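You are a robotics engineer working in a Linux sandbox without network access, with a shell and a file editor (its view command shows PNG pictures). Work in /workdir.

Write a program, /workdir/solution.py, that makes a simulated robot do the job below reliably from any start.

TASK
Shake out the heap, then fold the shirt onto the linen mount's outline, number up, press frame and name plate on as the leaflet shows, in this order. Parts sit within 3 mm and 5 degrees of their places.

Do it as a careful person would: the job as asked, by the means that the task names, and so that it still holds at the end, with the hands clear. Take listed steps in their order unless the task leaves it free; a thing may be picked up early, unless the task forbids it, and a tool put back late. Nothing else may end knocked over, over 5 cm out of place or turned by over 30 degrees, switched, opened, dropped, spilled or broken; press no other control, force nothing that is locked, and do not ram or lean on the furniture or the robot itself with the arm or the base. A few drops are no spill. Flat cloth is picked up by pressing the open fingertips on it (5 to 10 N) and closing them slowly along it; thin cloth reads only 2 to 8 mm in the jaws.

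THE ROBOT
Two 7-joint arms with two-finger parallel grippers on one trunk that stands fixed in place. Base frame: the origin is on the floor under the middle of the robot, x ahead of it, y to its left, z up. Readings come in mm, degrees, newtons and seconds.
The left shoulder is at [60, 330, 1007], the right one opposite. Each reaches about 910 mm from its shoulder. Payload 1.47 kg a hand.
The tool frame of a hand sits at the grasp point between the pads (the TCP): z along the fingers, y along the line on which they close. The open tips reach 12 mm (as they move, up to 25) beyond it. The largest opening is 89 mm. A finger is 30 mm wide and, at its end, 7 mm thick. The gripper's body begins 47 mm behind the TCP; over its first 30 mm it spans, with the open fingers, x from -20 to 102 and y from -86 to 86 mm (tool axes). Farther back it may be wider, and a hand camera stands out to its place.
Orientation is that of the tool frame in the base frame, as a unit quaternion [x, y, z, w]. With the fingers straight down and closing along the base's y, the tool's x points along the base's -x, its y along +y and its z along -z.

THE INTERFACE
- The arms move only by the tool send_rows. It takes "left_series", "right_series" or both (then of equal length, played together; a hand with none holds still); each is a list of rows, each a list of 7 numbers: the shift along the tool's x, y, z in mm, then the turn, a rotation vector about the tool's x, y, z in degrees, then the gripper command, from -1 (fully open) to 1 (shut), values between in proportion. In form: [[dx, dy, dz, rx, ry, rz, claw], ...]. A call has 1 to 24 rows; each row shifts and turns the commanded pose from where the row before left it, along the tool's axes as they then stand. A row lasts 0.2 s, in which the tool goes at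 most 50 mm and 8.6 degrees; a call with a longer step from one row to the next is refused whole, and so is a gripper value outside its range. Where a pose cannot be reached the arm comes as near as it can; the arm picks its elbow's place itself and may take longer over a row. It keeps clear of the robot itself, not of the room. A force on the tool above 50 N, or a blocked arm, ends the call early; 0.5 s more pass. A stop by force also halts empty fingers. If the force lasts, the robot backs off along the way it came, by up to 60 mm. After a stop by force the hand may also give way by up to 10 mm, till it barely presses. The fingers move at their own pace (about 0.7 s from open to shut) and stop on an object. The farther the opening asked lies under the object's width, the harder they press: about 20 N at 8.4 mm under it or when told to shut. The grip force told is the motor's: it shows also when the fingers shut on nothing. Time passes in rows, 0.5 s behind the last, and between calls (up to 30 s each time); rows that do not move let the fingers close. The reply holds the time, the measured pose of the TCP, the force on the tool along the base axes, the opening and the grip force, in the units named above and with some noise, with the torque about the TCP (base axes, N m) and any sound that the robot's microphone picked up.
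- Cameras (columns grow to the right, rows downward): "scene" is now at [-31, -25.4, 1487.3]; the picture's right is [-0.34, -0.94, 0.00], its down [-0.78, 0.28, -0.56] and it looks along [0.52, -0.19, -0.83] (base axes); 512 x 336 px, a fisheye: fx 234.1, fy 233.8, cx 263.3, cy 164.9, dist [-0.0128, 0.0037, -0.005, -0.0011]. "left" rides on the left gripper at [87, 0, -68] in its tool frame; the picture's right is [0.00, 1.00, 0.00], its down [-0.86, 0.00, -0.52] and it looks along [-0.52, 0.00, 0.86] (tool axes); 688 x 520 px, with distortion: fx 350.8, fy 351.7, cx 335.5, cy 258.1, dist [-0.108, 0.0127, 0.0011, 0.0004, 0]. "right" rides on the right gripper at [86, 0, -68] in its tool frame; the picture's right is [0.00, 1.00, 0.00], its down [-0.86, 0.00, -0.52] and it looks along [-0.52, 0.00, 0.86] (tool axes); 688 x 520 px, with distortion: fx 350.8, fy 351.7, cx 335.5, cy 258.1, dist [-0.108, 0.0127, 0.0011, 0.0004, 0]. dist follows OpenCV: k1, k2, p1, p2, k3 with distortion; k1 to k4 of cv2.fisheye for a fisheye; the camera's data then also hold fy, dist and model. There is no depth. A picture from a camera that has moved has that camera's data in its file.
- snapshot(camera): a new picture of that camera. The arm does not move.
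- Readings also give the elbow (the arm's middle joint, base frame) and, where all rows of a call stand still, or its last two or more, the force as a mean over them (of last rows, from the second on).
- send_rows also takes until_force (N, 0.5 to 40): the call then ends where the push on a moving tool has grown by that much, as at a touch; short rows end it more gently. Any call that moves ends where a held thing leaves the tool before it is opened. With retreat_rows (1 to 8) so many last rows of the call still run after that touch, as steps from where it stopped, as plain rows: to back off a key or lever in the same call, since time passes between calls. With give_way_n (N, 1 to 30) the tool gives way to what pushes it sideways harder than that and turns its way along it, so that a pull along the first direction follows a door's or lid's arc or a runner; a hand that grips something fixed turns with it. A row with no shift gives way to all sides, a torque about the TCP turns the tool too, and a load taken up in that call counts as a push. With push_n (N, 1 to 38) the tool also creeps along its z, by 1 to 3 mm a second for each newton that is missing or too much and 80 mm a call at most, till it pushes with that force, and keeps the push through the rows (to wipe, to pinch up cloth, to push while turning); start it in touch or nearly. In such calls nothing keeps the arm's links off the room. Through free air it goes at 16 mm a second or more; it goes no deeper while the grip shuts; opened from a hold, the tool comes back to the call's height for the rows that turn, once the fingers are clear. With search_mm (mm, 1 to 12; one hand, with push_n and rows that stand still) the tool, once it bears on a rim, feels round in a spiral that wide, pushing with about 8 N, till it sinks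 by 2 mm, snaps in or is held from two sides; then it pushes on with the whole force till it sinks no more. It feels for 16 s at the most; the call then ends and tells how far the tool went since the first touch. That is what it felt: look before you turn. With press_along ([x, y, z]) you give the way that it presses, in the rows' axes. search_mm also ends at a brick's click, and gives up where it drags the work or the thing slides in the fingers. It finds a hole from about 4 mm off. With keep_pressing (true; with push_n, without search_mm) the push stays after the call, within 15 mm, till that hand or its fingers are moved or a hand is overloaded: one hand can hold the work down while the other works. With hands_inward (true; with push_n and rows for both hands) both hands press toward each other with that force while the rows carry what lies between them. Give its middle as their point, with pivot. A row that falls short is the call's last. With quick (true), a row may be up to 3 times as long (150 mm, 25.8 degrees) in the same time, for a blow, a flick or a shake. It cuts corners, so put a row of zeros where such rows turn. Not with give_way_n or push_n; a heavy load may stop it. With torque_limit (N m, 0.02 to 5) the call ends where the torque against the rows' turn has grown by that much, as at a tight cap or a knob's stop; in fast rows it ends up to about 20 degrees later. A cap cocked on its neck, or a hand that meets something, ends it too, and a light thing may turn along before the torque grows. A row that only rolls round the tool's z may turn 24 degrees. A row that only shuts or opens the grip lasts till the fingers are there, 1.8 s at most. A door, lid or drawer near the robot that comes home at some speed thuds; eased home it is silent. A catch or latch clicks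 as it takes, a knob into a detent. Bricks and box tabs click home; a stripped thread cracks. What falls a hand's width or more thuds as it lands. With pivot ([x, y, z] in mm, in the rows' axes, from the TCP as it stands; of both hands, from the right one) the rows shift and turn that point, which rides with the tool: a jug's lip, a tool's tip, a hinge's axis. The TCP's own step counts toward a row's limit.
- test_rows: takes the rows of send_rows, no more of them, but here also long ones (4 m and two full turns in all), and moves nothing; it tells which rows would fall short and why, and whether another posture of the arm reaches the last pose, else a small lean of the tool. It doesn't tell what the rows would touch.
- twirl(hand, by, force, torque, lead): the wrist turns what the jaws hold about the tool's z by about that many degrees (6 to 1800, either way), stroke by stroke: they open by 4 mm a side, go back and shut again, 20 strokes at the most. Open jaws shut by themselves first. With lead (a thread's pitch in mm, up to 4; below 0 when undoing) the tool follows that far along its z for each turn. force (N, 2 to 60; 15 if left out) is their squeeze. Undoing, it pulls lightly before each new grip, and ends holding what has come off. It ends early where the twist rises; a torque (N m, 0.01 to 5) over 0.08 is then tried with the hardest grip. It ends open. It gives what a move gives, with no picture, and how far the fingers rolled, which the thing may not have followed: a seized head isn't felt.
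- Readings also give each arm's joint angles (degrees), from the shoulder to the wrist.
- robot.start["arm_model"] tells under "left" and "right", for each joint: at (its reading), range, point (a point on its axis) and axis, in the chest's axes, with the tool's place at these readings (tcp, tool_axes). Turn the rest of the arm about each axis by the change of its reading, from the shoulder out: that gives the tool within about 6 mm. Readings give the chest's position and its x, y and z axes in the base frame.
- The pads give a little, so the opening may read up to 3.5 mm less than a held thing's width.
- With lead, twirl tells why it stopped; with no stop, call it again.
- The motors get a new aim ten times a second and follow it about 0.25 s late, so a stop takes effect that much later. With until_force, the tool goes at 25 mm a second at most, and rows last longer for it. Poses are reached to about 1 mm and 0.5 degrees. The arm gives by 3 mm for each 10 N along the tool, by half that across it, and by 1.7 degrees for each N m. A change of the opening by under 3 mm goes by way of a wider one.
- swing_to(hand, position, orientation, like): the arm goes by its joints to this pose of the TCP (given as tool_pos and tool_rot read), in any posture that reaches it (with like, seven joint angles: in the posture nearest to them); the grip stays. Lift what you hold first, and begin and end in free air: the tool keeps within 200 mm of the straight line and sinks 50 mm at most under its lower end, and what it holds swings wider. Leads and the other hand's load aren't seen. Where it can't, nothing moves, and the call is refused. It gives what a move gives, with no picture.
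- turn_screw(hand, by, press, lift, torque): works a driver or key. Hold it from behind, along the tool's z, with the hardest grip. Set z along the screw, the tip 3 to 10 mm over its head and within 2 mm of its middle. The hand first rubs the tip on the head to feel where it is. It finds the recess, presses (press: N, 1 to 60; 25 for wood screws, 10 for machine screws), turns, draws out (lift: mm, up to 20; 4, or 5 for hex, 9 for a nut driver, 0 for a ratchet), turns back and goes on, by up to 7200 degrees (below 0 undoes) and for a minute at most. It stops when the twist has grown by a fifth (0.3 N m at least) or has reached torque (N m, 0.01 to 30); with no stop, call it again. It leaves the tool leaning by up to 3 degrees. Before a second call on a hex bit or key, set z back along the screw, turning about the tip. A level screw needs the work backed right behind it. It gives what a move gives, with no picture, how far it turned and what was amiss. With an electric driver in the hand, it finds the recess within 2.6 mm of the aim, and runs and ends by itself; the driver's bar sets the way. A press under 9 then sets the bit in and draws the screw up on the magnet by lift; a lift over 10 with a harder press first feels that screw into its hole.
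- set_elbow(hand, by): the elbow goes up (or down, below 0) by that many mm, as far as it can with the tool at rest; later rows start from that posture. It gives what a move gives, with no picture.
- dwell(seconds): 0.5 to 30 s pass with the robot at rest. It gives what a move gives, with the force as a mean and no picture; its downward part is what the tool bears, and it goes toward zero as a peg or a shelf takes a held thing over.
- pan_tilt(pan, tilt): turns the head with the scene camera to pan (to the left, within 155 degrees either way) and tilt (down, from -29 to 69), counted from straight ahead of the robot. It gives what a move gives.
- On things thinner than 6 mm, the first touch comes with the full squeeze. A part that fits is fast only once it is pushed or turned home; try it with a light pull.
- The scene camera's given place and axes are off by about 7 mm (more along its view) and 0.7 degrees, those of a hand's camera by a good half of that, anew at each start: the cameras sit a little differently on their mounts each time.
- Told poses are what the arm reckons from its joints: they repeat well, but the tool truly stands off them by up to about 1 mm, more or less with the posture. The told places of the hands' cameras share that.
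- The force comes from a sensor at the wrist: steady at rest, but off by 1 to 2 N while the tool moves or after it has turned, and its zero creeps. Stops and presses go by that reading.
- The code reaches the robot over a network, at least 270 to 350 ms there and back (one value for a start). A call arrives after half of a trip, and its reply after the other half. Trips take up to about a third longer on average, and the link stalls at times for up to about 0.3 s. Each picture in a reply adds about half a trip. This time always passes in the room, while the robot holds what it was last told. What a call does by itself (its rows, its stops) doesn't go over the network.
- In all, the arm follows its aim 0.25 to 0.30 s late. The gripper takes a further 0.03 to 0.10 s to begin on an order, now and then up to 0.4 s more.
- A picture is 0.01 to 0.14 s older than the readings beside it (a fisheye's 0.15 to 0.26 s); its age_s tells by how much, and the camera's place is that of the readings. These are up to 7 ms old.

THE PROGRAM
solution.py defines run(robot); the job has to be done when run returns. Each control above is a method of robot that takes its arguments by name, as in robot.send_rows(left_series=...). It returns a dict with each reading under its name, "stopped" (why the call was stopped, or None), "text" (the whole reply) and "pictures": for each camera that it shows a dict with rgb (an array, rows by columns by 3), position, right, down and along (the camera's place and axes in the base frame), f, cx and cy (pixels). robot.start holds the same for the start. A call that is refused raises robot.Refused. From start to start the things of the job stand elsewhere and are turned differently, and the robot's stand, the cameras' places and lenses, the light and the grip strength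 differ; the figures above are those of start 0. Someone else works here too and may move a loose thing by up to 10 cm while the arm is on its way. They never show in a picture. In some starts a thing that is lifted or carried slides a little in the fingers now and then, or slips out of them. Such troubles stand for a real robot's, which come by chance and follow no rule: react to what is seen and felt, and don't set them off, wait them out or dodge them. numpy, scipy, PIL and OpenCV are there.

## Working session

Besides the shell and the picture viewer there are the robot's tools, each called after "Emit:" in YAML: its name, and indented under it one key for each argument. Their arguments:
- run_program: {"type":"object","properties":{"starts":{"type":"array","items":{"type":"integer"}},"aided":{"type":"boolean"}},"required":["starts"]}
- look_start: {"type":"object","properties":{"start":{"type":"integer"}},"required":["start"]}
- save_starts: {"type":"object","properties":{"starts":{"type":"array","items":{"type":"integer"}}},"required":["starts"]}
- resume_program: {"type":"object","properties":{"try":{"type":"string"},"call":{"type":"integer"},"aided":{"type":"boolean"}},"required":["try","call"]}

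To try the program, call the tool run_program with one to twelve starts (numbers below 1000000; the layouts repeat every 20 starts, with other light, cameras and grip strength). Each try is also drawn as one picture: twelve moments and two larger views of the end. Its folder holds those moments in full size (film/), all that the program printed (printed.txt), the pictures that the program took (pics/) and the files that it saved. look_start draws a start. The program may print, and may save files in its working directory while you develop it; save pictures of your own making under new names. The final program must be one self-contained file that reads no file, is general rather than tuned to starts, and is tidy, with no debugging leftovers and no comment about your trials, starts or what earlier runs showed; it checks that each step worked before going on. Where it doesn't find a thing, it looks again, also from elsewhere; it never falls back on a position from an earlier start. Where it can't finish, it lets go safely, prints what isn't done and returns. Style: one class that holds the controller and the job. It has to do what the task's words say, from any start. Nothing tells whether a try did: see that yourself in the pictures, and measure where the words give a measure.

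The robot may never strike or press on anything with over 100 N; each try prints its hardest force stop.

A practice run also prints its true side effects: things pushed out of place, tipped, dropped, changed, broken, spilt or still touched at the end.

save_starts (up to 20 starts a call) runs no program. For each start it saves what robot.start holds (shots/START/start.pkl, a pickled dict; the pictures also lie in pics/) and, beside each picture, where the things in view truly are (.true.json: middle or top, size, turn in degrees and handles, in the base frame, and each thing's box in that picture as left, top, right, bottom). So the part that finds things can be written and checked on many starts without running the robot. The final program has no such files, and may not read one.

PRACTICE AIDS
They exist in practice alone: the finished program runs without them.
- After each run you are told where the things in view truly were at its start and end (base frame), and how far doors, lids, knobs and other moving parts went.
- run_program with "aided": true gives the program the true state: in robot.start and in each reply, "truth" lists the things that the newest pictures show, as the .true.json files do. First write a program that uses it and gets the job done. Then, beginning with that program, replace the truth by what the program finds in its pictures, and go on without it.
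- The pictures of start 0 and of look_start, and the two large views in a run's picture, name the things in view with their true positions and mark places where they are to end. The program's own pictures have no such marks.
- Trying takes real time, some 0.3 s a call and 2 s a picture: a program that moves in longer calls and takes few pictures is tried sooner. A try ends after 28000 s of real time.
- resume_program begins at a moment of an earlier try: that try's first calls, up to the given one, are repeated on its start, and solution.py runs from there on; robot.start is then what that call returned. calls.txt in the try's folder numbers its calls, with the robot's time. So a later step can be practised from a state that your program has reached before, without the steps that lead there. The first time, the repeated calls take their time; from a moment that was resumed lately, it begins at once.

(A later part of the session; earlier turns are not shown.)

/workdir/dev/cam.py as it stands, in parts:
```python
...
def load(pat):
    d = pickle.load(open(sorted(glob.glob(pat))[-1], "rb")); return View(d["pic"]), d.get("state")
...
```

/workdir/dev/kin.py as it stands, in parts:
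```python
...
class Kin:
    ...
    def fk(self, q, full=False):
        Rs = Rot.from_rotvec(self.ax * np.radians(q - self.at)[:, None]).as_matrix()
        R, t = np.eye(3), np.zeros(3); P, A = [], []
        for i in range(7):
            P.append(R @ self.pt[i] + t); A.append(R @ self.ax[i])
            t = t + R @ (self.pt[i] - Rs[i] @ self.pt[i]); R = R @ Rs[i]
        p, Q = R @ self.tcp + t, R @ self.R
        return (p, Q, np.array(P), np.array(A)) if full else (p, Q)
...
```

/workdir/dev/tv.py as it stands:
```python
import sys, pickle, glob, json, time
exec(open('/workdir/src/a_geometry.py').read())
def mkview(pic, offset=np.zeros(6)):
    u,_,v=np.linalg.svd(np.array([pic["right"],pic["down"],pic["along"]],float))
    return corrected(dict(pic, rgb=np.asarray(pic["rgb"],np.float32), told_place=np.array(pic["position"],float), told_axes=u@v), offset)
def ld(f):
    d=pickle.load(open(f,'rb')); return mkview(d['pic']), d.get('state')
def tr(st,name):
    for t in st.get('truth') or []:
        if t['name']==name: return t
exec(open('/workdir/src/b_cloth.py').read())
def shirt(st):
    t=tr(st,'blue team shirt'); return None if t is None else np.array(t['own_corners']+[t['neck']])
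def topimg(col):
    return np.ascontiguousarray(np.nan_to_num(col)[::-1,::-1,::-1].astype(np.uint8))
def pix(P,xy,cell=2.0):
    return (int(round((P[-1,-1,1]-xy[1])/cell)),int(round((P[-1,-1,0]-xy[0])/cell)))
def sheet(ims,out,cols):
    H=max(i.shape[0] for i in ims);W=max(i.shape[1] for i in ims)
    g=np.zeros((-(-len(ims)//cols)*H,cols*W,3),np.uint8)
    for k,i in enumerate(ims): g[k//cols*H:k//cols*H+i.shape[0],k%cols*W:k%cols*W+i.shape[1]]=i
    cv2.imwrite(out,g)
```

View /tmp/a.png

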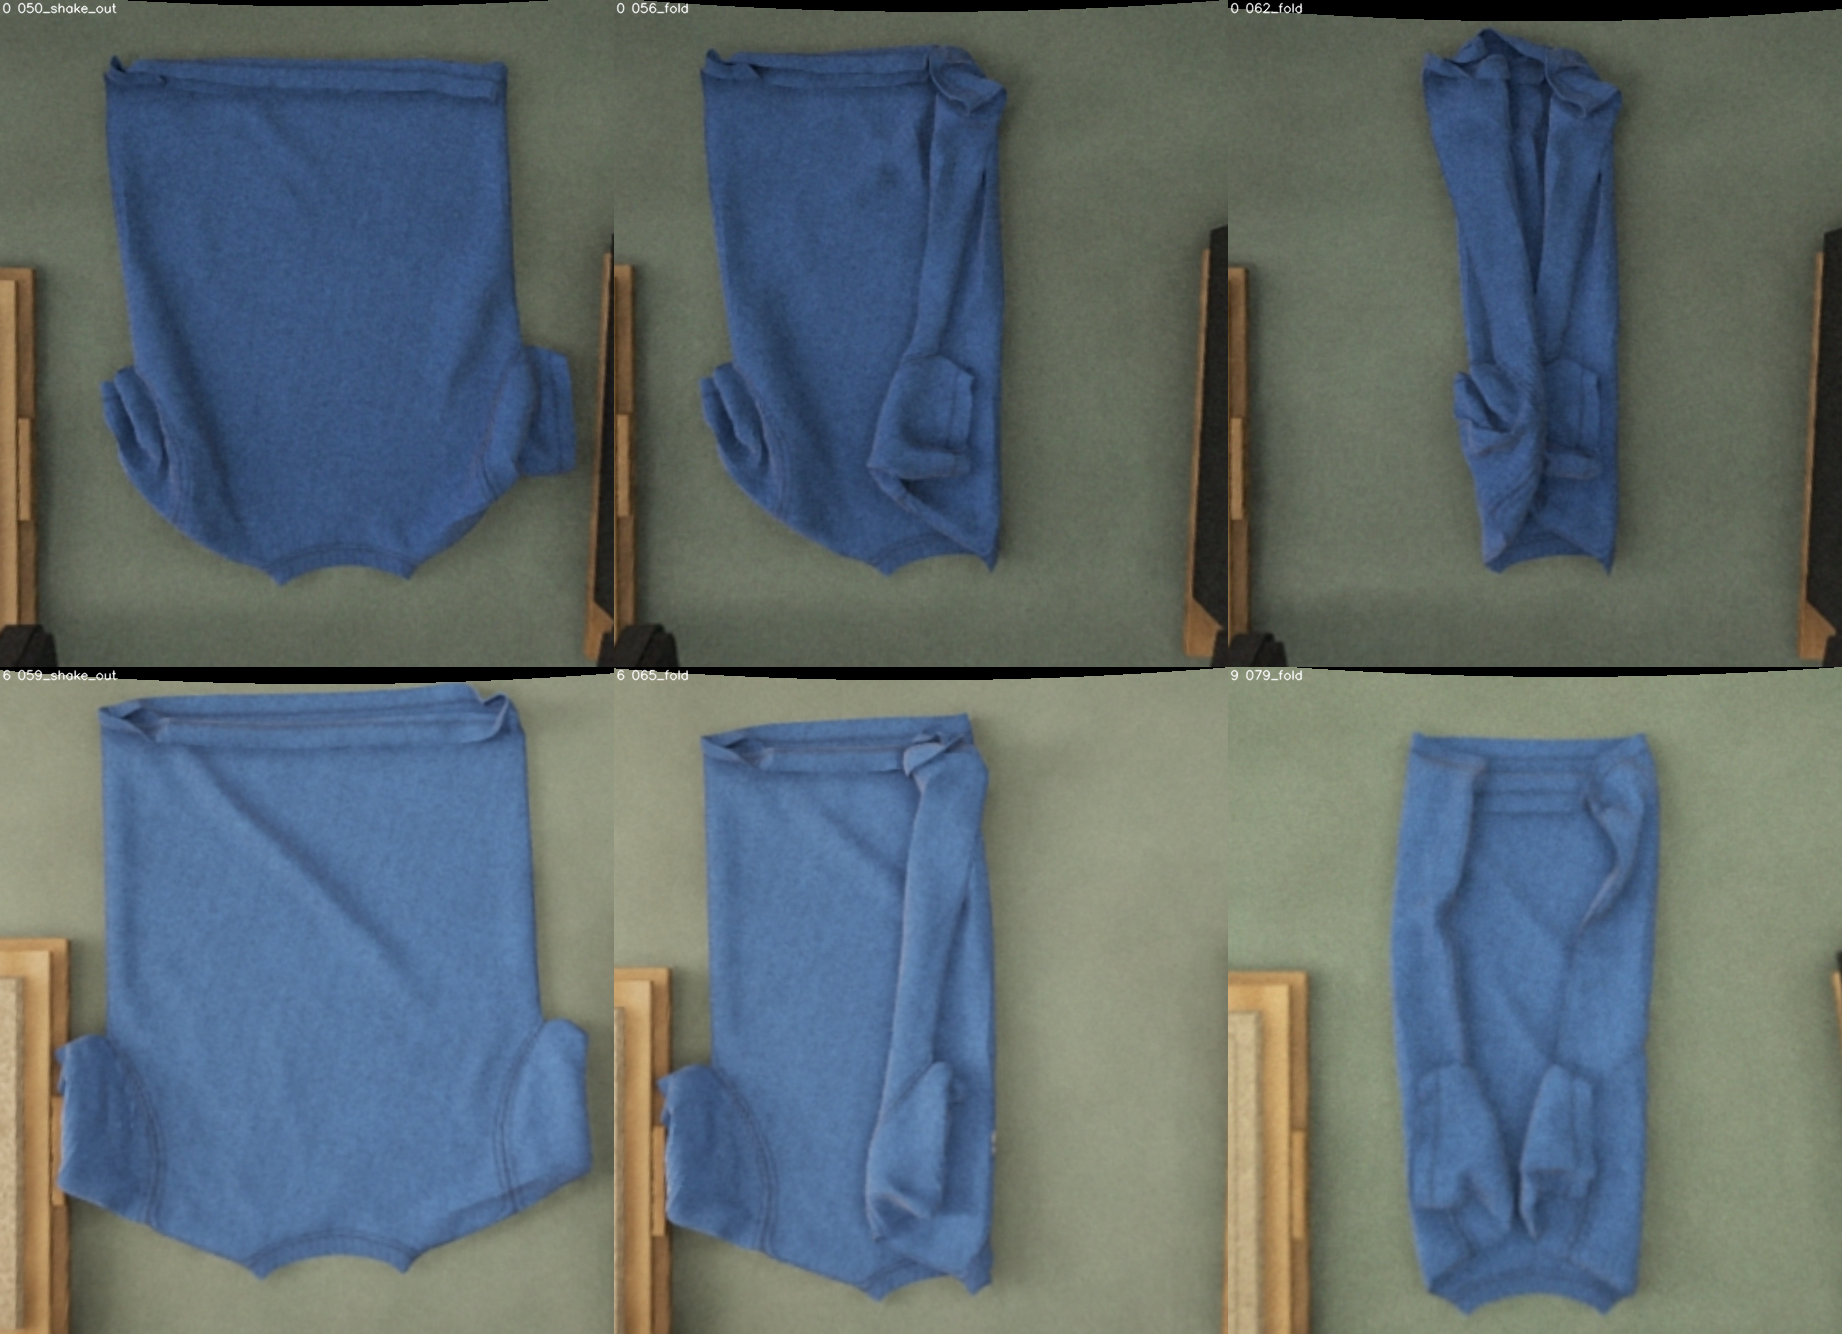

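```bash
cd /workdir; ls runs/012_start13/*.pkl | tail -24 | tr '\n' ' '; python3 dev/sheet.py /tmp/a.png 6 2.1 $(ls runs/012_start13/*.pkl | tail -12) $(ls runs/012_start7/*.pkl | grep -E "shake_out|swap" | head -12); grep -E "^ {1,3}[>!] |^[a-z]" runs/012_start7/log.txt | grep -v -E "see_shirt|flat_pose|pinch\(|see_hang" | cut -c1-100 | head -70
```

```text
runs/012_start13/p059_hang_by_hem_s.pkl runs/012_start13/p062_swap_hands_r.pkl runs/012_start13/p066_hang_by_hem_s.pkl runs/012_start13/p069_shake_out_r.pkl runs/012_start13/p073_held_s.pkl runs/012_start13/p077_held_s.pkl runs/012_start13/p079_fold_r.pkl runs/012_start13/p083_held_s.pkl runs/012_start13/p090_shake_out_r.pkl runs/012_start13/p092_shake_out_r.pkl runs/012_start13/p096_dangle_s.pkl runs/012_start13/p098_dangle_l.pkl runs/012_start13/p106_shake_out_r.pkl runs/012_start13/p114_shake_out_r.pkl runs/012_start13/p122_shake_out_r.pkl runs/012_start13/p126_hang_by_hem_s.pkl runs/012_start13/p130_shake_out_r.pkl runs/012_start13/p132_shake_out_l.pkl runs/012_start13/p138_shake_out_r.pkl runs/012_start13/p140_shake_out_l.pkl runs/012_start13/p146_shake_out_r.pkl runs/012_start13/p148_shake_out_l.pkl runs/012_start13/p154_shake_out_r.pkl runs/012_start13/p156_shake_out_l.pkl variant False None 110 28 66.0
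 > unfold_arms() 
 > survey() 
  > search(left,([372.0, 150.0],(420,150),(420,350)),758.0,warmth,(312.0,272.0),24,0.1) 
  > calibrate(left,[378.0, 152.0, 0.0],767.0,(226.0,186.0),dark_line) 
  > search(right,((420,-528.0),(420,-408.0),(420,-628.0)),823.0,darkness,(292.0,252.0),18.0,0.2) 
  > calibrate(right,[414.0, -570.0, -6.0],823.0,(292.0,252.0),dark_to_light) 
 > shake_out() 
  > untangle(Cloth(A=290,print=88)) 
   > dangle(right) 
   > dangle(left) 
   > dangle(right) 
   > dangle(left) 
  > stretch_and_lay() 
  > pinch_far_corners(Cloth(A=664,print=920)) 
  > untangle(Cloth(A=664,print=920)) 
   > dangle(left) 
   > dangle(right) 
  > stretch_and_lay() 
  > pinch_far_corners(Cloth(A=859,print=1780)) 
   > pinch_pair([646.0, 60.1],[427.8, -320.7]) 
  > stretch_and_lay() 
  > hang_by_hem([396.8, -72.2],[384.9, -344.3]) 
   > pinch_pair([396.8, -72.2],[384.9, -344.3]) 
  > swap_hands() 
   ! swap_hands: a place was out of reach
  ! shake_out: a place was out of reach
a place was out of reach
 > let_go() 
 > shake_out() 
  > untangle(Cloth(A=346,print=492)) 
   > dangle(left) 
  > stretch_and_lay() 
  > pinch_far_corners(Cloth(A=651,print=0)) 
   > pinch_pair([459.5, -159.2],[644.8, -457.5]) 
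  > stretch_and_lay() 
  > hang_by_hem([383.2, -33.8],[374.6, -305.9]) 
   > pinch_pair([383.2, -33.8],[374.6, -305.9]) 
  > lay_face_down() 
 > fold(Cloth(A=1282,print=0),[699.4, -208.2, 182.9]) 
  > fold_side(Cloth(A=1282,print=0),[699.4, -208.2, 182.9],-1) 
   > fold_over({right:[373.4, -221.1]}) 
   ! fold_side: the fingers closed on nothing
  ! fold: the fingers closed on nothing
the fingers closed on nothing
 > let_go() 
 > shake_out() 
  > untangle(Cloth(A=987,print=0)) 
   > dangle(left) 
  > stretch_and_lay() 
  > pinch_far_corners(Cloth(A=687,print=0)) 
   > pinch_pair([663.1, 56.5],[523.7, -330.5]) 
  > stretch_and_lay() 
  > pinch_far_corners(Cloth(A=1060,print=220)) 
   > pinch_pair([661.2, 1.2],[395.6, -380.3]) 
  > stretch_and_lay() 
  > untangle(Cloth(A=837,print=0)) 
   > dangle(left) 
  > stretch_and_lay() 
  > pinch_far_corners(Cloth(A=686,print=0)) 
   > pinch_pair([495.2, -116.4],[665.9, -457.6]) 
  > stretch_and_lay() 
  > hang_by_hem([406.0, -60.7],[433.0, -327.4]) 
   > pinch_pair([406.0, -60.7],[433.0, -327.4]) 
  > lay_face_down() 
 > fold(Cloth(A=1338,print=0),[710.4, -199.7, 180.9]) 
  > fold_side(Cloth(A=1338,print=0),[710.4, -199.7, 180.9],-1) 
   > fold_over({right:[384.6, -184.2]}) 
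   ! fold_side: the fingers closed on nothing
  ! fold: the fingers closed on nothing
```

View /tmp/a.png

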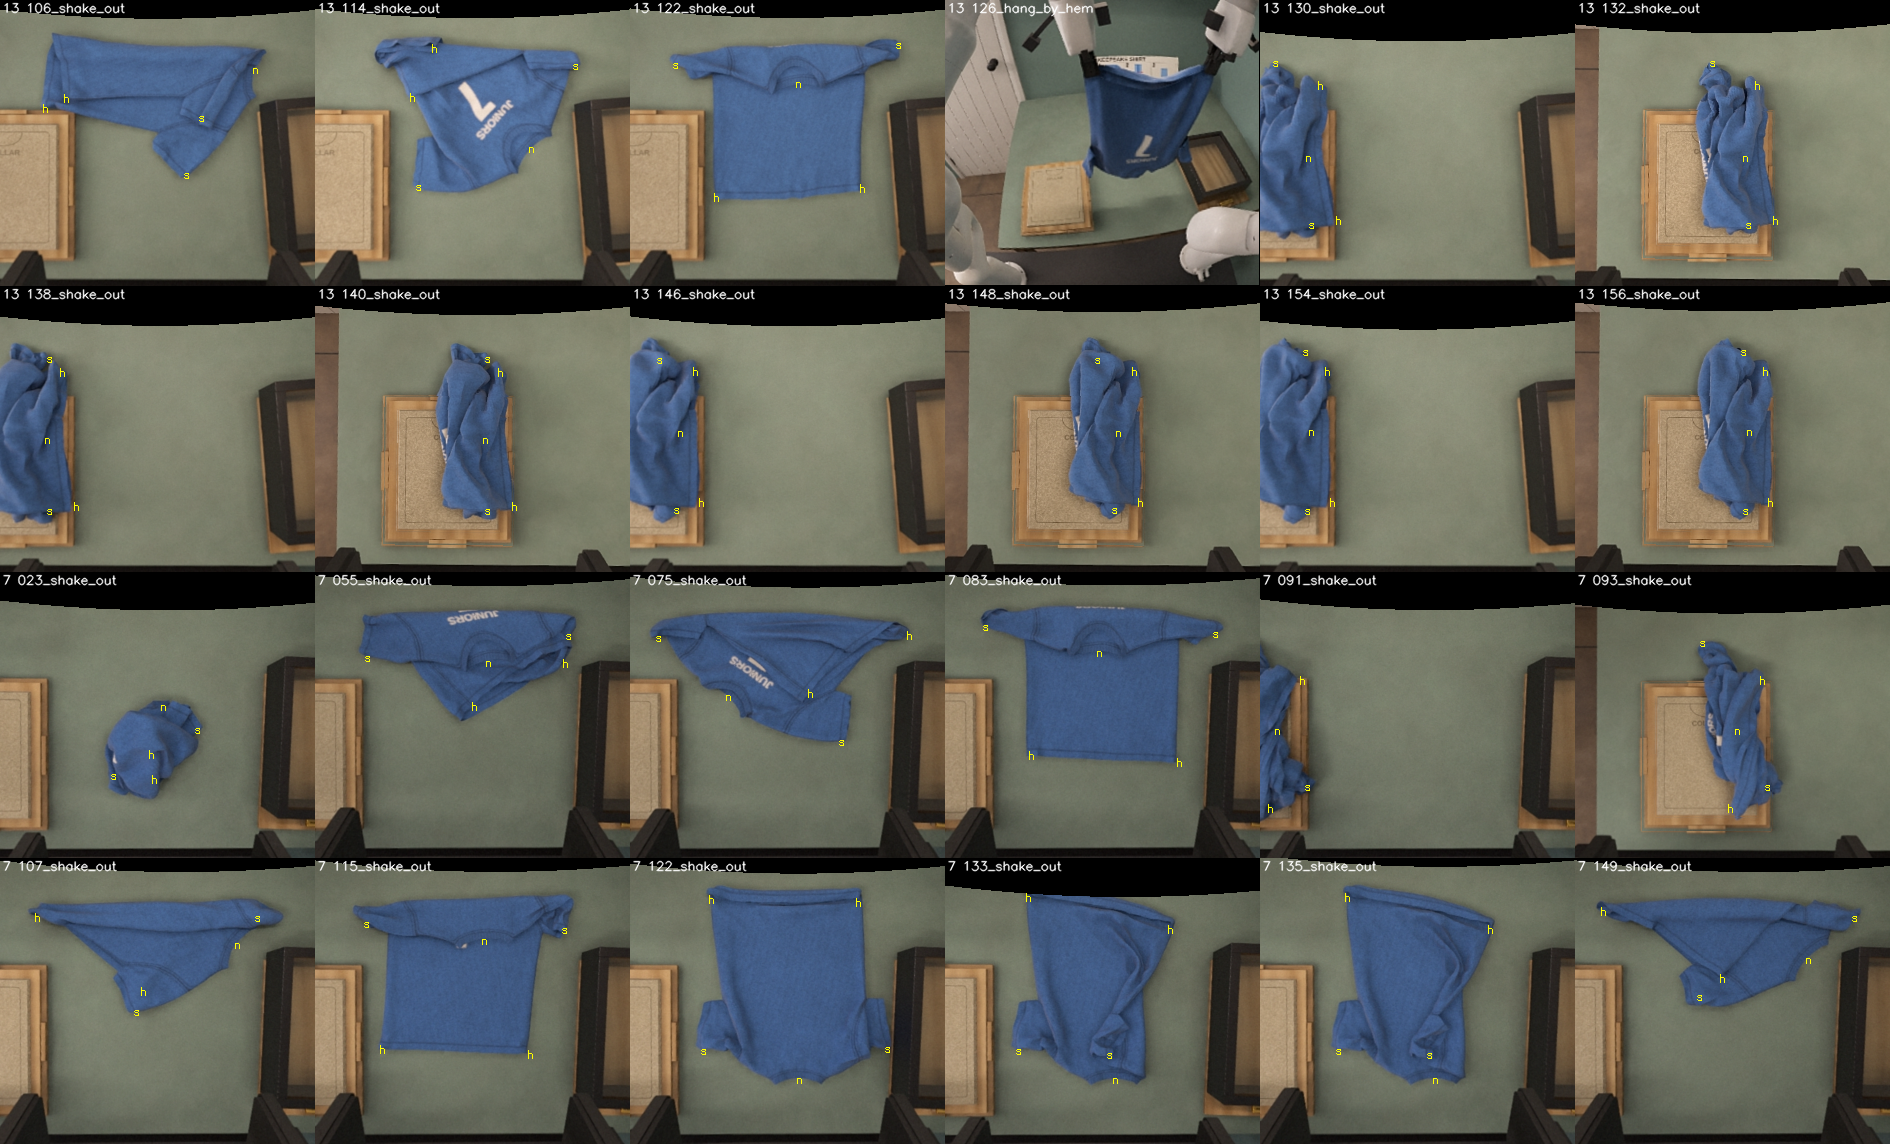

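```bash
cd /workdir; python3 - <<'E'
import pickle,numpy as np,sys,glob,re
sys.path.insert(0,'dev')
from kin import *
np.set_printoptions(precision=0,suppress=True,linewidth=150)
st=pickle.load(open('shots/16/start.pkl','rb'))
print(st['right_tool_pos'],st['right_elbow'],st['right_joint angles'])
k=Kin(st,'right'); print(k.rng)
for q in ([40,-52,-35,130,-18,80,-30],[0,0,0,90,0,90,0],[0,0,0,180,0,0,0]):
    p,Q,P,A=k.fk(np.array(q,float),True); print(q,p); print(P); print(np.round(A,2).tolist())
for j4 in (20,40,60,150,160,170,175,180):
    p,Q,P,A=k.fk(np.array([0,0,0,j4,0,20,0.]),True); print(j4,np.linalg.norm(p-250*Q[:,2]-[60,-330,1007]))
E
grep -h -i "test_rows" runs/*/calls.txt | head -3; grep -h "leant" runs/*/log.txt | cut -c1-150 | sort | uniq -c | head; ls shots | tr '\n' ' '
```

```text
[398.7, -234.8, 1088.1] [60.9, -483.8, 1262.0] [77.1, -38.0, -42.7, 119.3, -24.7, 90.4, -139.2]
[[-175.  175.]
 [-116.  118.]
 [-175.  175.]
 [  -3.  181.]
 [-175.  175.]
 [ -95.  178.]
 [-175.  175.]]
[40, -52, -35, 130, -18, 80, -30] [ 383. -371. 1110.]
[[  60. -330. 1007.]
 [  60. -330. 1007.]
 [-117. -479. 1187.]
 [ -77. -485. 1221.]
 [ 256. -439. 1324.]
 [ 256. -439. 1324.]
 [ 349. -403. 1252.]]
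[[0.0, 0.0, 1.0], [-0.64, 0.77, 0.0], [-0.6, -0.51, 0.62], [-0.26, 0.85, 0.45], [0.97, 0.24, 0.1], [-0.25, 0.96, 0.16], [0.22, 0.21, -0.95]]
[0, 0, 0, 90, 0, 90, 0] [ 531. -330. 1131.]
[[  60. -330. 1007.]
 [  60. -330. 1007.]
 [  60. -330. 1300.]
 [ 113. -330. 1300.]
 [ 455. -330. 1378.]
 [ 455. -330. 1378.]
 [ 531. -330. 1280.]]
[[0.0, 0.0, 1.0], [-0.0, 1.0, 0.0], [-0.0, -0.0, 1.0], [-0.0, 1.0, 0.0], [1.0, 0.0, 0.0], [-0.0, 1.0, -0.0], [0.0, 0.0, -1.0]]
[0, 0, 0, 180, 0, 0, 0] [ 266. -330.  711.]
[[  60. -330. 1007.]
 [  60. -330. 1007.]
 [  60. -330. 1300.]
 [ 113. -330. 1300.]
 [ 190. -330.  957.]
 [ 190. -330.  957.]
 [ 266. -330.  860.]]
[[0.0, 0.0, 1.0], [-0.0, 1.0, 0.0], [-0.0, -0.0, 1.0], [-0.0, 1.0, 0.0], [0.0, -0.0, -1.0], [-0.0, 1.0, -0.0], [0.0, 0.0, -1.0]]
20 688.77989257858
40 691.3687209307734
60 673.3733827595773
150 368.98657076684464
160 318.6914404705394
170 267.07318045275304
175 241.11113229638823
180 215.3168548981668
3 6.5 s test_rows
3 6.3 s test_rows
      1          TEXT the right forearm leant on something, up to 39 N | stops so far: 1 | stopped in row 5 (right hand): the arm was blocked (forearm on some
      1      the right forearm leant on something, up to 14 N | hardest press of base, trunk or arm so far: 60 N | stops so far: 4
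      1      the right forearm leant on something, up to 22 N | stops so far: 1 | stopped in row 4 (right hand): the arm was blocked (forearm on something out
      1      the right forearm leant on something, up to 32 N
      1      the right forearm leant on something, up to 59 N | hardest press of base, trunk or arm so far: 59 N | stops so far: 1 | stopped in row 3 (right h
      1      the right forearm leant on something, up to 60 N | hardest press of base, trunk or arm so far: 60 N | stops so far: 2 | stopped in row 2 (right h
      1      the right tool went since the first touch: [-0.7, -1.2, -5.8] | the right forearm leant on something, up to 28 N | hardest press of base, trunk o
0 1 10 11 12 13 14 15 16 17 18 19 2 3 4 5 6 7 8 9 
```

View /workdir/runs/012_start16/film.png

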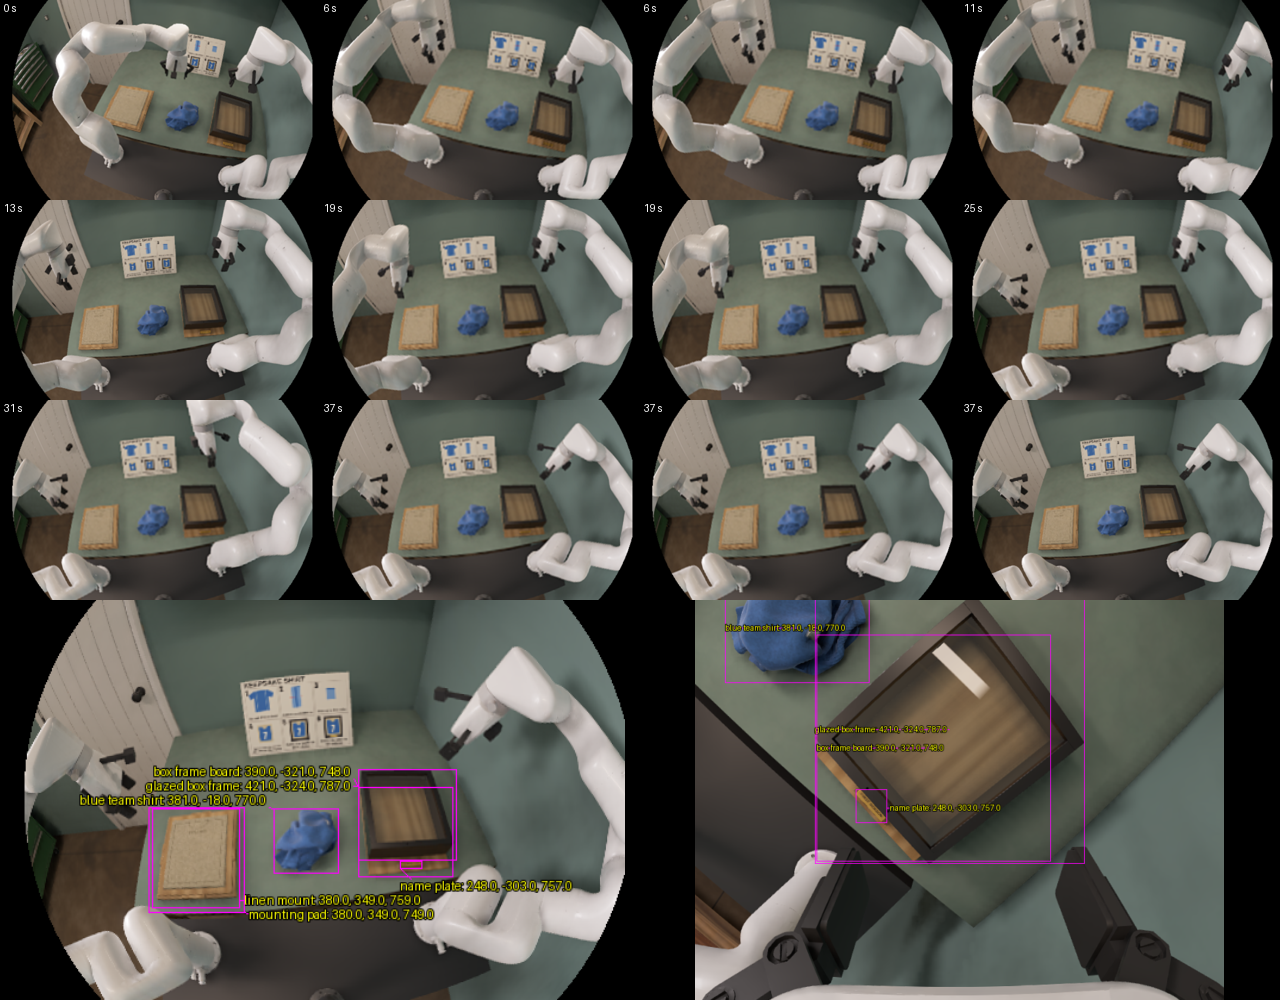

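```bash
cd /workdir; cut -c1-250 runs/007_start36/log.txt | sed -n 1,200p | grep -v "^ *$" | head -70; echo ......; cut -c1-250 runs/008_start36/log.txt | head -90
```

```text
#1 swing t=5.5 real=6 stop=None
     l [400, 330, 1150] e[-0.4, 0.0, 0.3] F[0.3, -0.2, -0.9] g88.9/0 q[5, -24, -4, 110, -1, 94, 92]
#2 swing t=11.4 real=14 stop=None
     r [400, -330, 1150] e[0.4, 0.1, 0.2] F[-1.0, 1.6, 1.6] g88.9/0 q[5, -24, -4, 110, -2, 94, 92]
   pic p004_start_s ([[451, -11, 742], [397, -17, 741], [345, 83, 741], [441, -94, 741], [296, 8, 744]], 0.2, {'top_z': 838.0})
{'name': 'glazed box frame', 'centre': [421.0, -324.0, 787.0], 'size': [252.0, 292.0, 72.0], 'yaw': -97.0, 'tilt': 0, 'foot_top_z': [751.0, 823.0]} {'name': 'linen mount', 'centre': [380.0, 349.0, 759.0], 'size': [252.0, 292.0, 15.0], 'yaw': -90.0, '
#5 mid t=15.3 real=21 stop=None
     l [400, 210, 1099] e[0.2, -0.5, -0.6] F[-0.1, -1.0, -1.4] g88.9/0 q[25, -22, -4, 117, -2, 85, 21]
     r [400, -450, 1100] e[-0.3, -0.3, -0.3] F[-1.8, 2.0, 1.8] g88.9/0 q[19, -27, -29, 117, -13, 87, -7]
#6 beside t=18.0 real=31 stop=None
     l [440, -170, 811] e[0.5, 0.4, -0.6] F[-0.2, -0.2, -1.2] g60.1/0 q[36, 32, 13, 108, 62, 27, 74]
     r [403, -471, 818] e[-0.2, 0.5, 0.3] F[-1.2, 1.9, 1.4] g60.1/0 q[60, -21, -88, 145, -18, 41, -96]
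#7 hug t=20.4 real=42 stop=None
     l [444, -173, 811] e[3.6, -3.0, -0.8] F[-0.5, 15.7, 1.8] g61.6/3 q[37, 33, 12, 107, 61, 27, 76]
     r [404, -466, 819] e[1.6, 5.1, 0.7] F[-4.3, -14.6, 0.4] g60.1/0 q[60, -20, -87, 146, -18, 40, -95]
   pic p008_hug_s ([[451, -11, 742], [397, -17, 741], [345, 83, 741], [441, -94, 741], [296, 8, 744]], 0.2, {'top_z': 838.0})
{'left': (array([  3.95439143, 152.41801989, 811.2       ]), array([[ 2.36370251e-16,  1.00000000e+00,  3.93593894e-17],
       [ 7.66044443e-01, -1.55770390e-16, -6.42787610e-01],
       [-6.42787610e-01,  1.82086910e-16, -7.66044443e-01]])), 'right': (array([   0.95280913, -143.15090693,  818.7       ]), array([[-2.22974862e-16,  1.00000000e+00,  1.06328842e-17],
       [ 9.84807753e-01,  2.17740992e-16,  1.73648178e-01],
       [ 1.73648178e-01,  4.91905253e-17, -9.84807753e-01]]))}
#9 lift t=23.8 real=54 stop=None
     l [444, -173, 918] e[0.1, 0.0, -2.8] F[0.6, 15.5, -3.4] g61.2/2 q[39, 21, 8, 108, 51, 36, 90]
     r [404, -466, 928] e[0.0, -0.0, -0.9] F[-2.4, -13.8, -1.7] g60.1/0 q[41, -31, -62, 137, -20, 62, -90]
   pic p010_lift_s ([[451, -11, 742], [397, -17, 741], [345, 83, 741], [441, -94, 741], [296, 8, 744]], 0.2, {'top_z': 838.0})
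{'name': 'glazed box frame', 'centre': [423.0, -323.0, 895.0], 'size': [252.0, 292.0, 72.0], 'yaw': -98.0, 'tilt': 1, 'foot_top_z': [856.0, 934.0]}
#11 over t=26.5 real=78 stop=stopped in row 7 (left hand): the held thing left the tool; the commanded pose is now the measured one
     l [421, 62, 919] e[37.1, -441.0, 77.5] F[-0.1, 6.1, -0.5] g60.1/0 q[23, -6, 0, 139, 56, 48, 68]
     r [392, -231, 931] e[11.1, -438.5, 82.2] F[-1.5, 7.3, 2.8] g60.1/0 q[49, -29, -36, 147, -8, 54, -65]
     stopped in row 7 (left hand): the held thing left the tool; the commanded pose is now the measured one
   pic p012_over_s ([[452, -10, 742], [395, -17, 741], [344, 83, 741], [441, -94, 741], [292, 8, 744]], 0.2, {'top_z': 808.0})
   pic p013_over_l ([[452, -10, 742], [395, -17, 741], [344, 83, 741], [441, -94, 741], [292, 8, 744]], 0.2, {'top_z': 808.0})
{'name': 'glazed box frame', 'centre': [367.0, -76.0, 786.0], 'size': [252.0, 292.0, 72.0], 'yaw': -94.0, 'tilt': 0, 'foot_top_z': [749.0, 823.0]}
#20 touch t=64.7 real=131 stop=None
     l [376, 386, 832] e[-7.7, -116.9, 12.6] F[11.9, 23.2, -3.9] g60.1/0 q[-6, 5, -28, 141, 41, 69, 31]
     r [390, 324, 827] e[9.1, 116.3, 0.7] F[-13.5, -21.5, 4.2] g60.1/0 q[67, 52, -9, 66, 16, 49, -39]
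{'name': 'glazed box frame', 'centre': [367.0, -76.0, 786.0], 'size': [252.0, 292.0, 72.0], 'yaw': -94.0, 'tilt': 0, 'foot_top_z': [750.0, 823.0]}
#21 open t=66.5 real=132 stop=None
     l [371, 389, 830] e[-5.5, -12.1, -2.3] F[0.0, -0.4, -1.4] g60.1/0 q[-5, 2, -27, 144, 39, 65, 32]
     r [394, 307, 821] e[3.6, -2.4, -6.3] F[-1.4, 1.6, 1.2] g60.1/0 q[67, 53, -10, 64, 15, 54, -36]
{'name': 'glazed box frame', 'centre': [367.0, -76.0, 786.0], 'size': [252.0, 292.0, 72.0], 'yaw': -94.0, 'tilt': 0, 'foot_top_z': [750.0, 823.0]}
   pic p023_set_s ([[452, -10, 742], [395, -17, 741], [344, 83, 741], [441, -94, 741], [292, 8, 744]], 0.2, {'top_z': 808.0})
   pic p024_set_l ([[452, -10, 742], [395, -17, 741], [344, 83, 741], [441, -94, 741], [292, 8, 744]], 0.2, {'top_z': 808.0})
{'name': 'glazed box frame', 'centre': [367.0, -76.0, 786.0], 'size': [252.0, 292.0, 72.0], 'yaw': -94.0, 'tilt': 0, 'foot_top_z': [750.0, 823.0]}
#26 press5 t=73.7 real=142 stop=None
     l [380, 466, 859] e[0.0, -0.3, -12.9] F[0.2, -0.5, -0.9] g0.0/19 q[-12, -14, -12, 151, -4, 43, 70]
     r [380, 231, 866] e[-0.3, -0.7, -5.8] F[-1.2, 1.3, 1.4] g0.0/18 q[88, 48, -43, 75, 33, 69, 133]
{'name': 'glazed box frame', 'centre': [367.0, -76.0, 786.0], 'size': [252.0, 292.0, 72.0], 'yaw': -94.0, 'tilt': 0, 'foot_top_z': [750.0, 823.0]}
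#27 press12 t=75.5 real=145 stop=None
     l [380, 466, 832] e[-0.2, 0.8, -27.5] F[0.3, -0.6, -1.0] g0.0/19 q[-12, -10, -12, 152, -3, 37, 69]
     r [380, 231, 849] e[-0.1, 0.1, -16.9] F[-1.6, 1.6, 1.7] g0.0/19 q[88, 49, -42, 76, 33, 67, 133]
{'name': 'glazed box frame', 'centre': [367.0, -76.0, 786.0], 'size': [252.0, 292.0, 72.0], 'yaw': -94.0, 'tilt': 0, 'foot_top_z': [750.0, 823.0]}
#28 press20 t=77.4 real=146 stop=None
     l [381, 466, 802] e[1.2, -0.1, -29.2] F[0.3, -0.6, -1.0] g0.0/19 q[-11, -4, -12, 154, -2, 31, 68]
     r [380, 231, 824] e[0.1, 0.0, -25.8] F[-1.5, 1.6, 1.8] g0.0/18 q[88, 51, -41, 77, 34, 64, 132]
{'name': 'glazed box frame', 'centre': [367.0, -76.0, 786.0], 'size': [252.0, 292.0, 72.0], 'yaw': -94.0, 'tilt': 0, 'foot_top_z': [750.0, 823.0]}
#29 press30 t=79.3 real=149 stop=None
     l [381, 467, 789] e[0.1, 0.5, -13.3] F[-10.6, -1.5, 30.4] g0.0/17 q[-11, -2, -12, 154, 1, 28, 66]
     r [380, 231, 794] e[0.0, 0.0, -29.0] F[-1.0, 1.6, 1.5] g0.0/18 q[87, 53, -39, 78, 35, 61, 132]
{'name': 'glazed box frame', 'centre': [367.0, -76.0, 786.0], 'size': [252.0, 292.0, 72.0], 'yaw': -94.0, 'tilt': 0, 'foot_top_z': [750.0, 823.0]}
   pic p031_pressed_s ([[452, -10, 742], [395, -17, 741], [344, 83, 741], [441, -94, 741], [292, 8, 744]], 0.2, {'top_z': 808.0})
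{'name': 'glazed box frame', 'centre': [367.0, -76.0, 786.0], 'size': [252.0, 292.0, 72.0], 'yaw': -94.0, 'tilt': 0, 'foot_top_z': [750.0, 823.0]} None {'name': 'box frame board', 'centre': [390.0, -321.0, 748.0], 'size': [255.0, 325.0, 17.0], 'yaw':
......
#1 swing t=5.5 real=5 stop=None
     l [400, 330, 1149] e[-0.1, 0.0, -0.6] F[0.0, -0.3, -1.0] g88.9/0 q[5, -24, -4, 110, -1, 94, 92] el[-12, 340, 1296]
#2 swing t=11.4 real=11 stop=None
     r [400, -330, 1150] e[0.4, -0.4, 0.3] F[-1.1, 1.7, 1.3] g88.9/0 q[5, -24, -4, 110, -1, 94, 91] el[-12, -340, 1296]
   pic p004_start_s ([[451, -11, 742], [397, -17, 741], [345, 83, 741], [441, -94, 741], [296, 8, 744]], 0.2, {'top_z': 838.0})
#5 mid t=15.1 real=16 stop=None
     l [400, 270, 1100] e[-0.1, -0.2, 0.2] F[0.4, -0.8, -1.2] g88.9/0 q[24, -26, -10, 119, -4, 86, 14] el[-10, 371, 1293]
     r [400, -390, 1100] e[-0.5, 0.0, 0.2] F[-1.1, 2.3, 1.9] g88.9/0 q[21, -28, -23, 119, -10, 87, 0] el[-22, -383, 1288]
#6 grip t=20.0 real=21 stop=None
     l [435, -208, 836] e[-0.1, -0.2, -0.7] F[0.5, 0.2, -1.2] g18.0/22 q[49, 45, 9, 74, -7, 62, 52] el[213, 141, 1179]
     r [406, -440, 837] e[-0.5, -0.1, -0.2] F[-1.9, 1.5, 1.6] g18.0/23 q[16, -9, -34, 149, -8, 39, -5] el[67, -359, 1303]
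#7 over t=22.8 real=26 stop=stopped in row 10 (left hand): the held thing left the tool; the commanded pose is now the measured one
     l [436, -144, 935] e[51.8, -614.2, 73.0] F[-0.4, 0.6, 0.6] g0.0/12 q[44, 28, 9, 85, -5, 67, 48] el[185, 196, 1242]
     r [408, -376, 938] e[24.3, -612.1, 76.1] F[-1.6, 4.1, 2.8] g20.0/0 q[19, -24, -25, 143, -11, 59, 8] el[-2, -374, 1295]
     stopped in row 10 (left hand): the held thing left the tool; the commanded pose is now the measured one
   true glazed box frame ([418.0, -302.0, 787.0], -97.0, 0, [751.0, 823.0])
#21 touch t=98.3 real=117 stop=None
     l [388, 469, 836] e[4.0, -0.7, -0.5] F[0.2, 0.0, -0.3] g0.0/12 q[5, -10, -28, 150, -7, 38, -19] el[58, 355, 1304]
     r [389, 231, 841] e[4.7, -5.2, 3.6] F[-0.2, 0.2, -0.1] g0.0/19 q[55, 43, 6, 76, -5, 61, 63] el[191, -132, 1186]
   true glazed box frame ([418.0, -302.0, 787.0], -97.0, 0, [751.0, 823.0])
#22 push10 t=100.2 real=119 stop=None
     l [388, 469, 814] e[-0.4, 0.1, -22.2] F[-0.1, 0.3, 0.0] g0.0/12 q[5, -6, -29, 152, -4, 34, -21] el[78, 354, 1303]
     r [389, 231, 820] e[0.2, 0.0, -20.8] F[-0.1, 0.2, 0.1] g0.0/19 q[55, 44, 6, 78, -6, 58, 63] el[193, -128, 1180]
   true glazed box frame ([418.0, -302.0, 787.0], -97.0, 0, [751.0, 823.0])
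#23 push20 t=102.0 real=122 stop=None
     l [387, 469, 784] e[-0.3, -0.2, -30.3] F[0.2, -0.2, -0.2] g0.0/12 q[6, 0, -29, 152, 1, 28, -25] el[110, 350, 1300]
     r [389, 231, 790] e[-0.3, -0.2, -30.0] F[0.2, 0.2, 0.0] g0.0/19 q[55, 47, 6, 78, -6, 55, 64] el[197, -122, 1169]
   true glazed box frame ([418.0, -302.0, 787.0], -97.0, 0, [751.0, 823.0])
#24 ease t=103.1 real=123 stop=None
     l [388, 469, 788] e[0.4, -0.1, 0.5] F[-0.1, -0.1, -0.3] g0.0/12 q[6, 0, -29, 152, 0, 28, -24] el[106, 351, 1300]
     r [389, 231, 793] e[0.2, 0.3, 0.5] F[0.0, -0.1, -0.2] g0.0/19 q[55, 46, 6, 78, -6, 55, 64] el[197, -123, 1171]
#25 centre t=106.1 real=126 stop=None
     l [380, 466, 787] e[-0.5, 0.0, 0.1] F[-0.2, 0.0, -0.1] g0.0/12 q[6, -2, -29, 154, -2, 27, -21] el[98, 352, 1301]
     r [380, 232, 788] e[0.0, 0.0, 0.5] F[-0.2, 0.2, 0.2] g0.0/18 q[56, 46, 6, 80, -6, 54, 64] el[194, -122, 1172]
#27 touch t=112.8 real=133 stop=None
     l [380, 466, 838] e[0.1, 0.4, 0.6] F[0.3, 0.3, 0.3] g0.0/12 q[4, -12, -28, 152, -9, 39, -16] el[47, 355, 1303]
     r [380, 232, 838] e[-0.2, -0.1, 0.5] F[0.3, 0.2, 0.2] g0.0/19 q[56, 42, 7, 78, -5, 60, 64] el[187, -132, 1189]
   true glazed box frame ([418.0, -302.0, 787.0], -97.0, 0, [751.0, 823.0])
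#28 open t=116.4 real=137 stop=None
     l [401, 330, 1100] e[1.1, 0.5, -0.2] F[0.4, 0.0, -0.3] g44.9/0 q[9, -26, -7, 120, -3, 86, 3] el[-21, 350, 1293]
     r [402, -329, 1099] e[1.9, 1.0, -1.0] F[0.3, 0.5, 0.2] g44.9/0 q[28, -28, -20, 120, -9, 87, 10] el[-16, -390, 1288]
   pic p029_pressed_s ([[451, -11, 742], [397, -17, 741], [345, 83, 741], [441, -94, 741], [296, 8, 744]], 0.2, {'top_z': 838.0})
   true glazed box frame ([418.0, -302.0, 787.0], -97.0, 0, [751.0, 823.0])
   true name plate ([248.0, -303.0, 757.0], -97.0, 0, [751.0, 763.0])
#30 plate t=120.4 real=141 stop=None
     l [251, -304, 853] e[2.6, -1.2, 3.4] F[-0.2, 0.3, 0.5] g36.1/0 q[54, 32, 20, 106, 13, 17, -40] el[162, 161, 1230]
     r [452, -400, 1149] e[2.4, 0.2, -1.1] F[0.3, 0.2, 0.1] g44.9/0 q[26, -16, -29, 101, -8, 93, -3] el[40, -368, 1302]
   pic p031_plate_l ([[451, -11, 742], [397, -17, 741], [345, 83, 741], [441, -94, 741], [296, 8, 744]], 0.2, {'top_z': 838.0})
#32 grip t=122.1 real=144 stop=stopped in row 2 (left hand): the force on the tool passed its limit at 50 N (the readings are from after the stop); the commanded pose is now the measured one
     l [251, -305, 851] e[3.0, -2.3, 67.1] F[-0.4, 1.2, 1.6] g35.6/0 q[54, 32, 20, 106, 13, 16, -40] el[161, 160, 1229]
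     stops so far: 1, the hardest at 50 N | stopped in row 2 (left hand): the force on the tool passed its limit at 50 N (the readings are from after the stop); the commanded pose is now the measured one
   pic p033_grip_l ([[451, -11, 742], [397, -17, 741], [345, 83, 741], [441, -94, 741], [296, 8, 744]], 0.2, {'top_z': 838.0})
#34 lift t=125.5 real=149 stop=None
     l [249, -303, 898] e[1.1, 0.4, -1.9] F[-0.5, 0.2, 0.1] g0.0/19 q[53, 27, 20, 106, 12, 22, -38] el[151, 179, 1247]
     stops so far: 1, the hardest at 50 N
   pic p035_lifted_l ([[451, -11, 742], [397, -17, 741], [345, 83, 741], [441, -94, 741], [296, 8, 744]], 0.2, {'top_z': 838.0})
   true name plate ([248.0, -303.0, 757.0], -97.0, 0, [751.0, 763.0])
#36 overseat t=129.3 real=154 stop=None
     l [283, -283, 875] e[-0.7, -0.1, -1.7] F[0.0, 0.3, 0.6] g0.0/19 q[48, 28, 22, 108, 15, 20, -45] el[167, 182, 1242]
     stops so far: 1, the hardest at 50 N
   pic p037_seat_l ([[451, -11, 742], [397, -17, 741], [345, 83, 741], [441, -94, 741], [296, 8, 744]], 0.2, {'top_z': 838.0})
   true name plate ([248.0, -303.0, 757.0], -97.0, 0, [751.0, 763.0])
#39 search t=149.2 real=185 stop=None
     l [278, -284, 851] e[-5.9, -0.8, -16.1] F[0.7, -0.4, 8.8] g0.0/19 q[48, 31, 23, 109, 15, 16, -45] el[173, 174, 1234]
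     the left tool went since the first touch: [-4.9, -0.7, -0.1] | stops so far: 1, the hardest at 50 N
   true name plate ([248.0, -303.0, 757.0], -97.0, 0, [751.0, 763.0])
   pic p040_in_l ([[451, -11, 742], [397, -17, 741], [345, 83, 741], [441, -94, 741], [296, 8, 744]], 0.2, {'top_z': 838.0})
#41 open t=152.8 real=192 stop=None
     l [276, -281, 859] e[-1.8, 3.0, -6.6] F[0.0, 0.6, 0.5] g0.0/18 q[48, 29, 23, 109, 15, 18, -44] el[169, 178, 1239]
     stops so far: 1, the hardest at 50 N
   pic p042_in_l ([[451, -11, 742], [397, -17, 741], [345, 83, 741], [441, -94, 741], [296, 8, 744]], 0.2, {'top_z': 838.0})
   true name plate ([248.0, -303.0, 757.0], -97.0, 0, [751.0, 763.0])
#43 press t=156.2 real=198 stop=None
     l [276, -282, 841] e[-0.8, -0.9, 1.6] F[-2.2, -0.5, 1.5] g0.0/19 q[48, 32, 23, 109, 14, 16, -45] el[175, 171, 1231]
     stops so far: 1, the hardest at 50 N
   true name plate ([248.0, -303.0, 757.0], -97.0, 0, [751.0, 763.0])
   pic p045_end_l ([[451, -11, 742], [397, -17, 741], [345, 83, 741], [441, -94, 741], [296, 8, 744]], 0.2, {'top_z': 838.0})
   true name plate ([248.0, -303.0, 757.0], -97.0, 0, [751.0, 763.0])
   true glazed box frame ([440.0, -303.0, 787.0], -96.0, 3, [740.0, 833.0])
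```

```bash
cd /workdir; grep -rh -A6 "test_rows" dev/e[1-3].py | head -30; for d in runs/002_start0 runs/003_start0; do grep -i -B1 -A6 "would\|test" $d/printed.txt | cut -c1-300 | head -30; done; ls runs/008_start5 runs/008_start16 | head -70
```

```text
    r = b.call("test_rows", left_series=[[0,0,200,0,0,0,-1],[0,0,-600,0,0,0,-1]])
    print(r["text"])
    b.move(left=([400,-90,790], None), claw=-0.3)
    b.log()
    b.move(left=(None, None), claw=1, n=4)
    b.log()
    S("scene","s0")
     right [84.5, -622.7, 1005.3] [0.0, 1.0, 0.0, 0.0] F [-0.2, 0.0, -0.3] gap 89.0 0.1 q [-81.9, -36.7, -2.7, 142.9, -1.7, 73.8, 96.4]
left hand would fall short: row 2 (row 2: the arm is stretched; short by 137.0 mm and 0.0 degrees; no clear posture reaches the last pose from here)
 t 8.1 stop None
     left [399.7, -89.7, 791.3] [1.0, 0.0, 0.0, 0.001] F [-1.0, -0.4, 1.8] gap 57.9 0.0 q [80.5, 31.4, -31.9, 110.9, 23.4, 44.1, 35.2]
     right [84.5, -622.6, 1005.3] [0.0, 1.0, 0.0, 0.0] F [0.1, -0.1, 0.1] gap 89.0 0.1 q [-81.9, -36.7, -2.7, 142.9, -1.7, 73.8, 96.4]
 t 11.0 stop None
     left [398.9, -90.2, 790.2] [1.0, -0.002, 0.002, 0.0] F [-1.2, -0.8, 2.0] gap 9.0 19.5 q [80.6, 31.4, -31.9, 111.1, 23.1, 43.8, 35.4]
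     right [84.5, -622.7, 1005.3] [0.0, 1.0, 0.0, 0.0] F [0.1, -0.1, -0.1] gap 89.0 0.1 q [-81.9, -36.7, -2.7, 142.9, -1.7, 73.8, 96.4]
runs/008_start16:
calls.txt
film
film.png
log.txt
p004_start_s.pkl
p004_start_s.png
p011_pressed_s.pkl
p011_pressed_s.png
p013_plate_l.pkl
p013_plate_l.png
p015_grip_l.pkl
p015_grip_l.png
p017_lifted_l.pkl
p017_lifted_l.png
p019_seat_l.pkl
p019_seat_l.png
p022_in_l.pkl
p022_in_l.png
p024_in_l.pkl
p024_in_l.png
p027_end_l.pkl
p027_end_l.png
pics
printed.txt
solution.py

runs/008_start5:
calls.txt
film
film.png
log.txt
p004_start_s.pkl
p004_start_s.png
p010_slid_s.pkl
p010_slid_s.png
p014_carry_s.pkl
p014_carry_s.png
p018_slid_s.pkl
p018_slid_s.png
pics
printed.txt
solution.py
```

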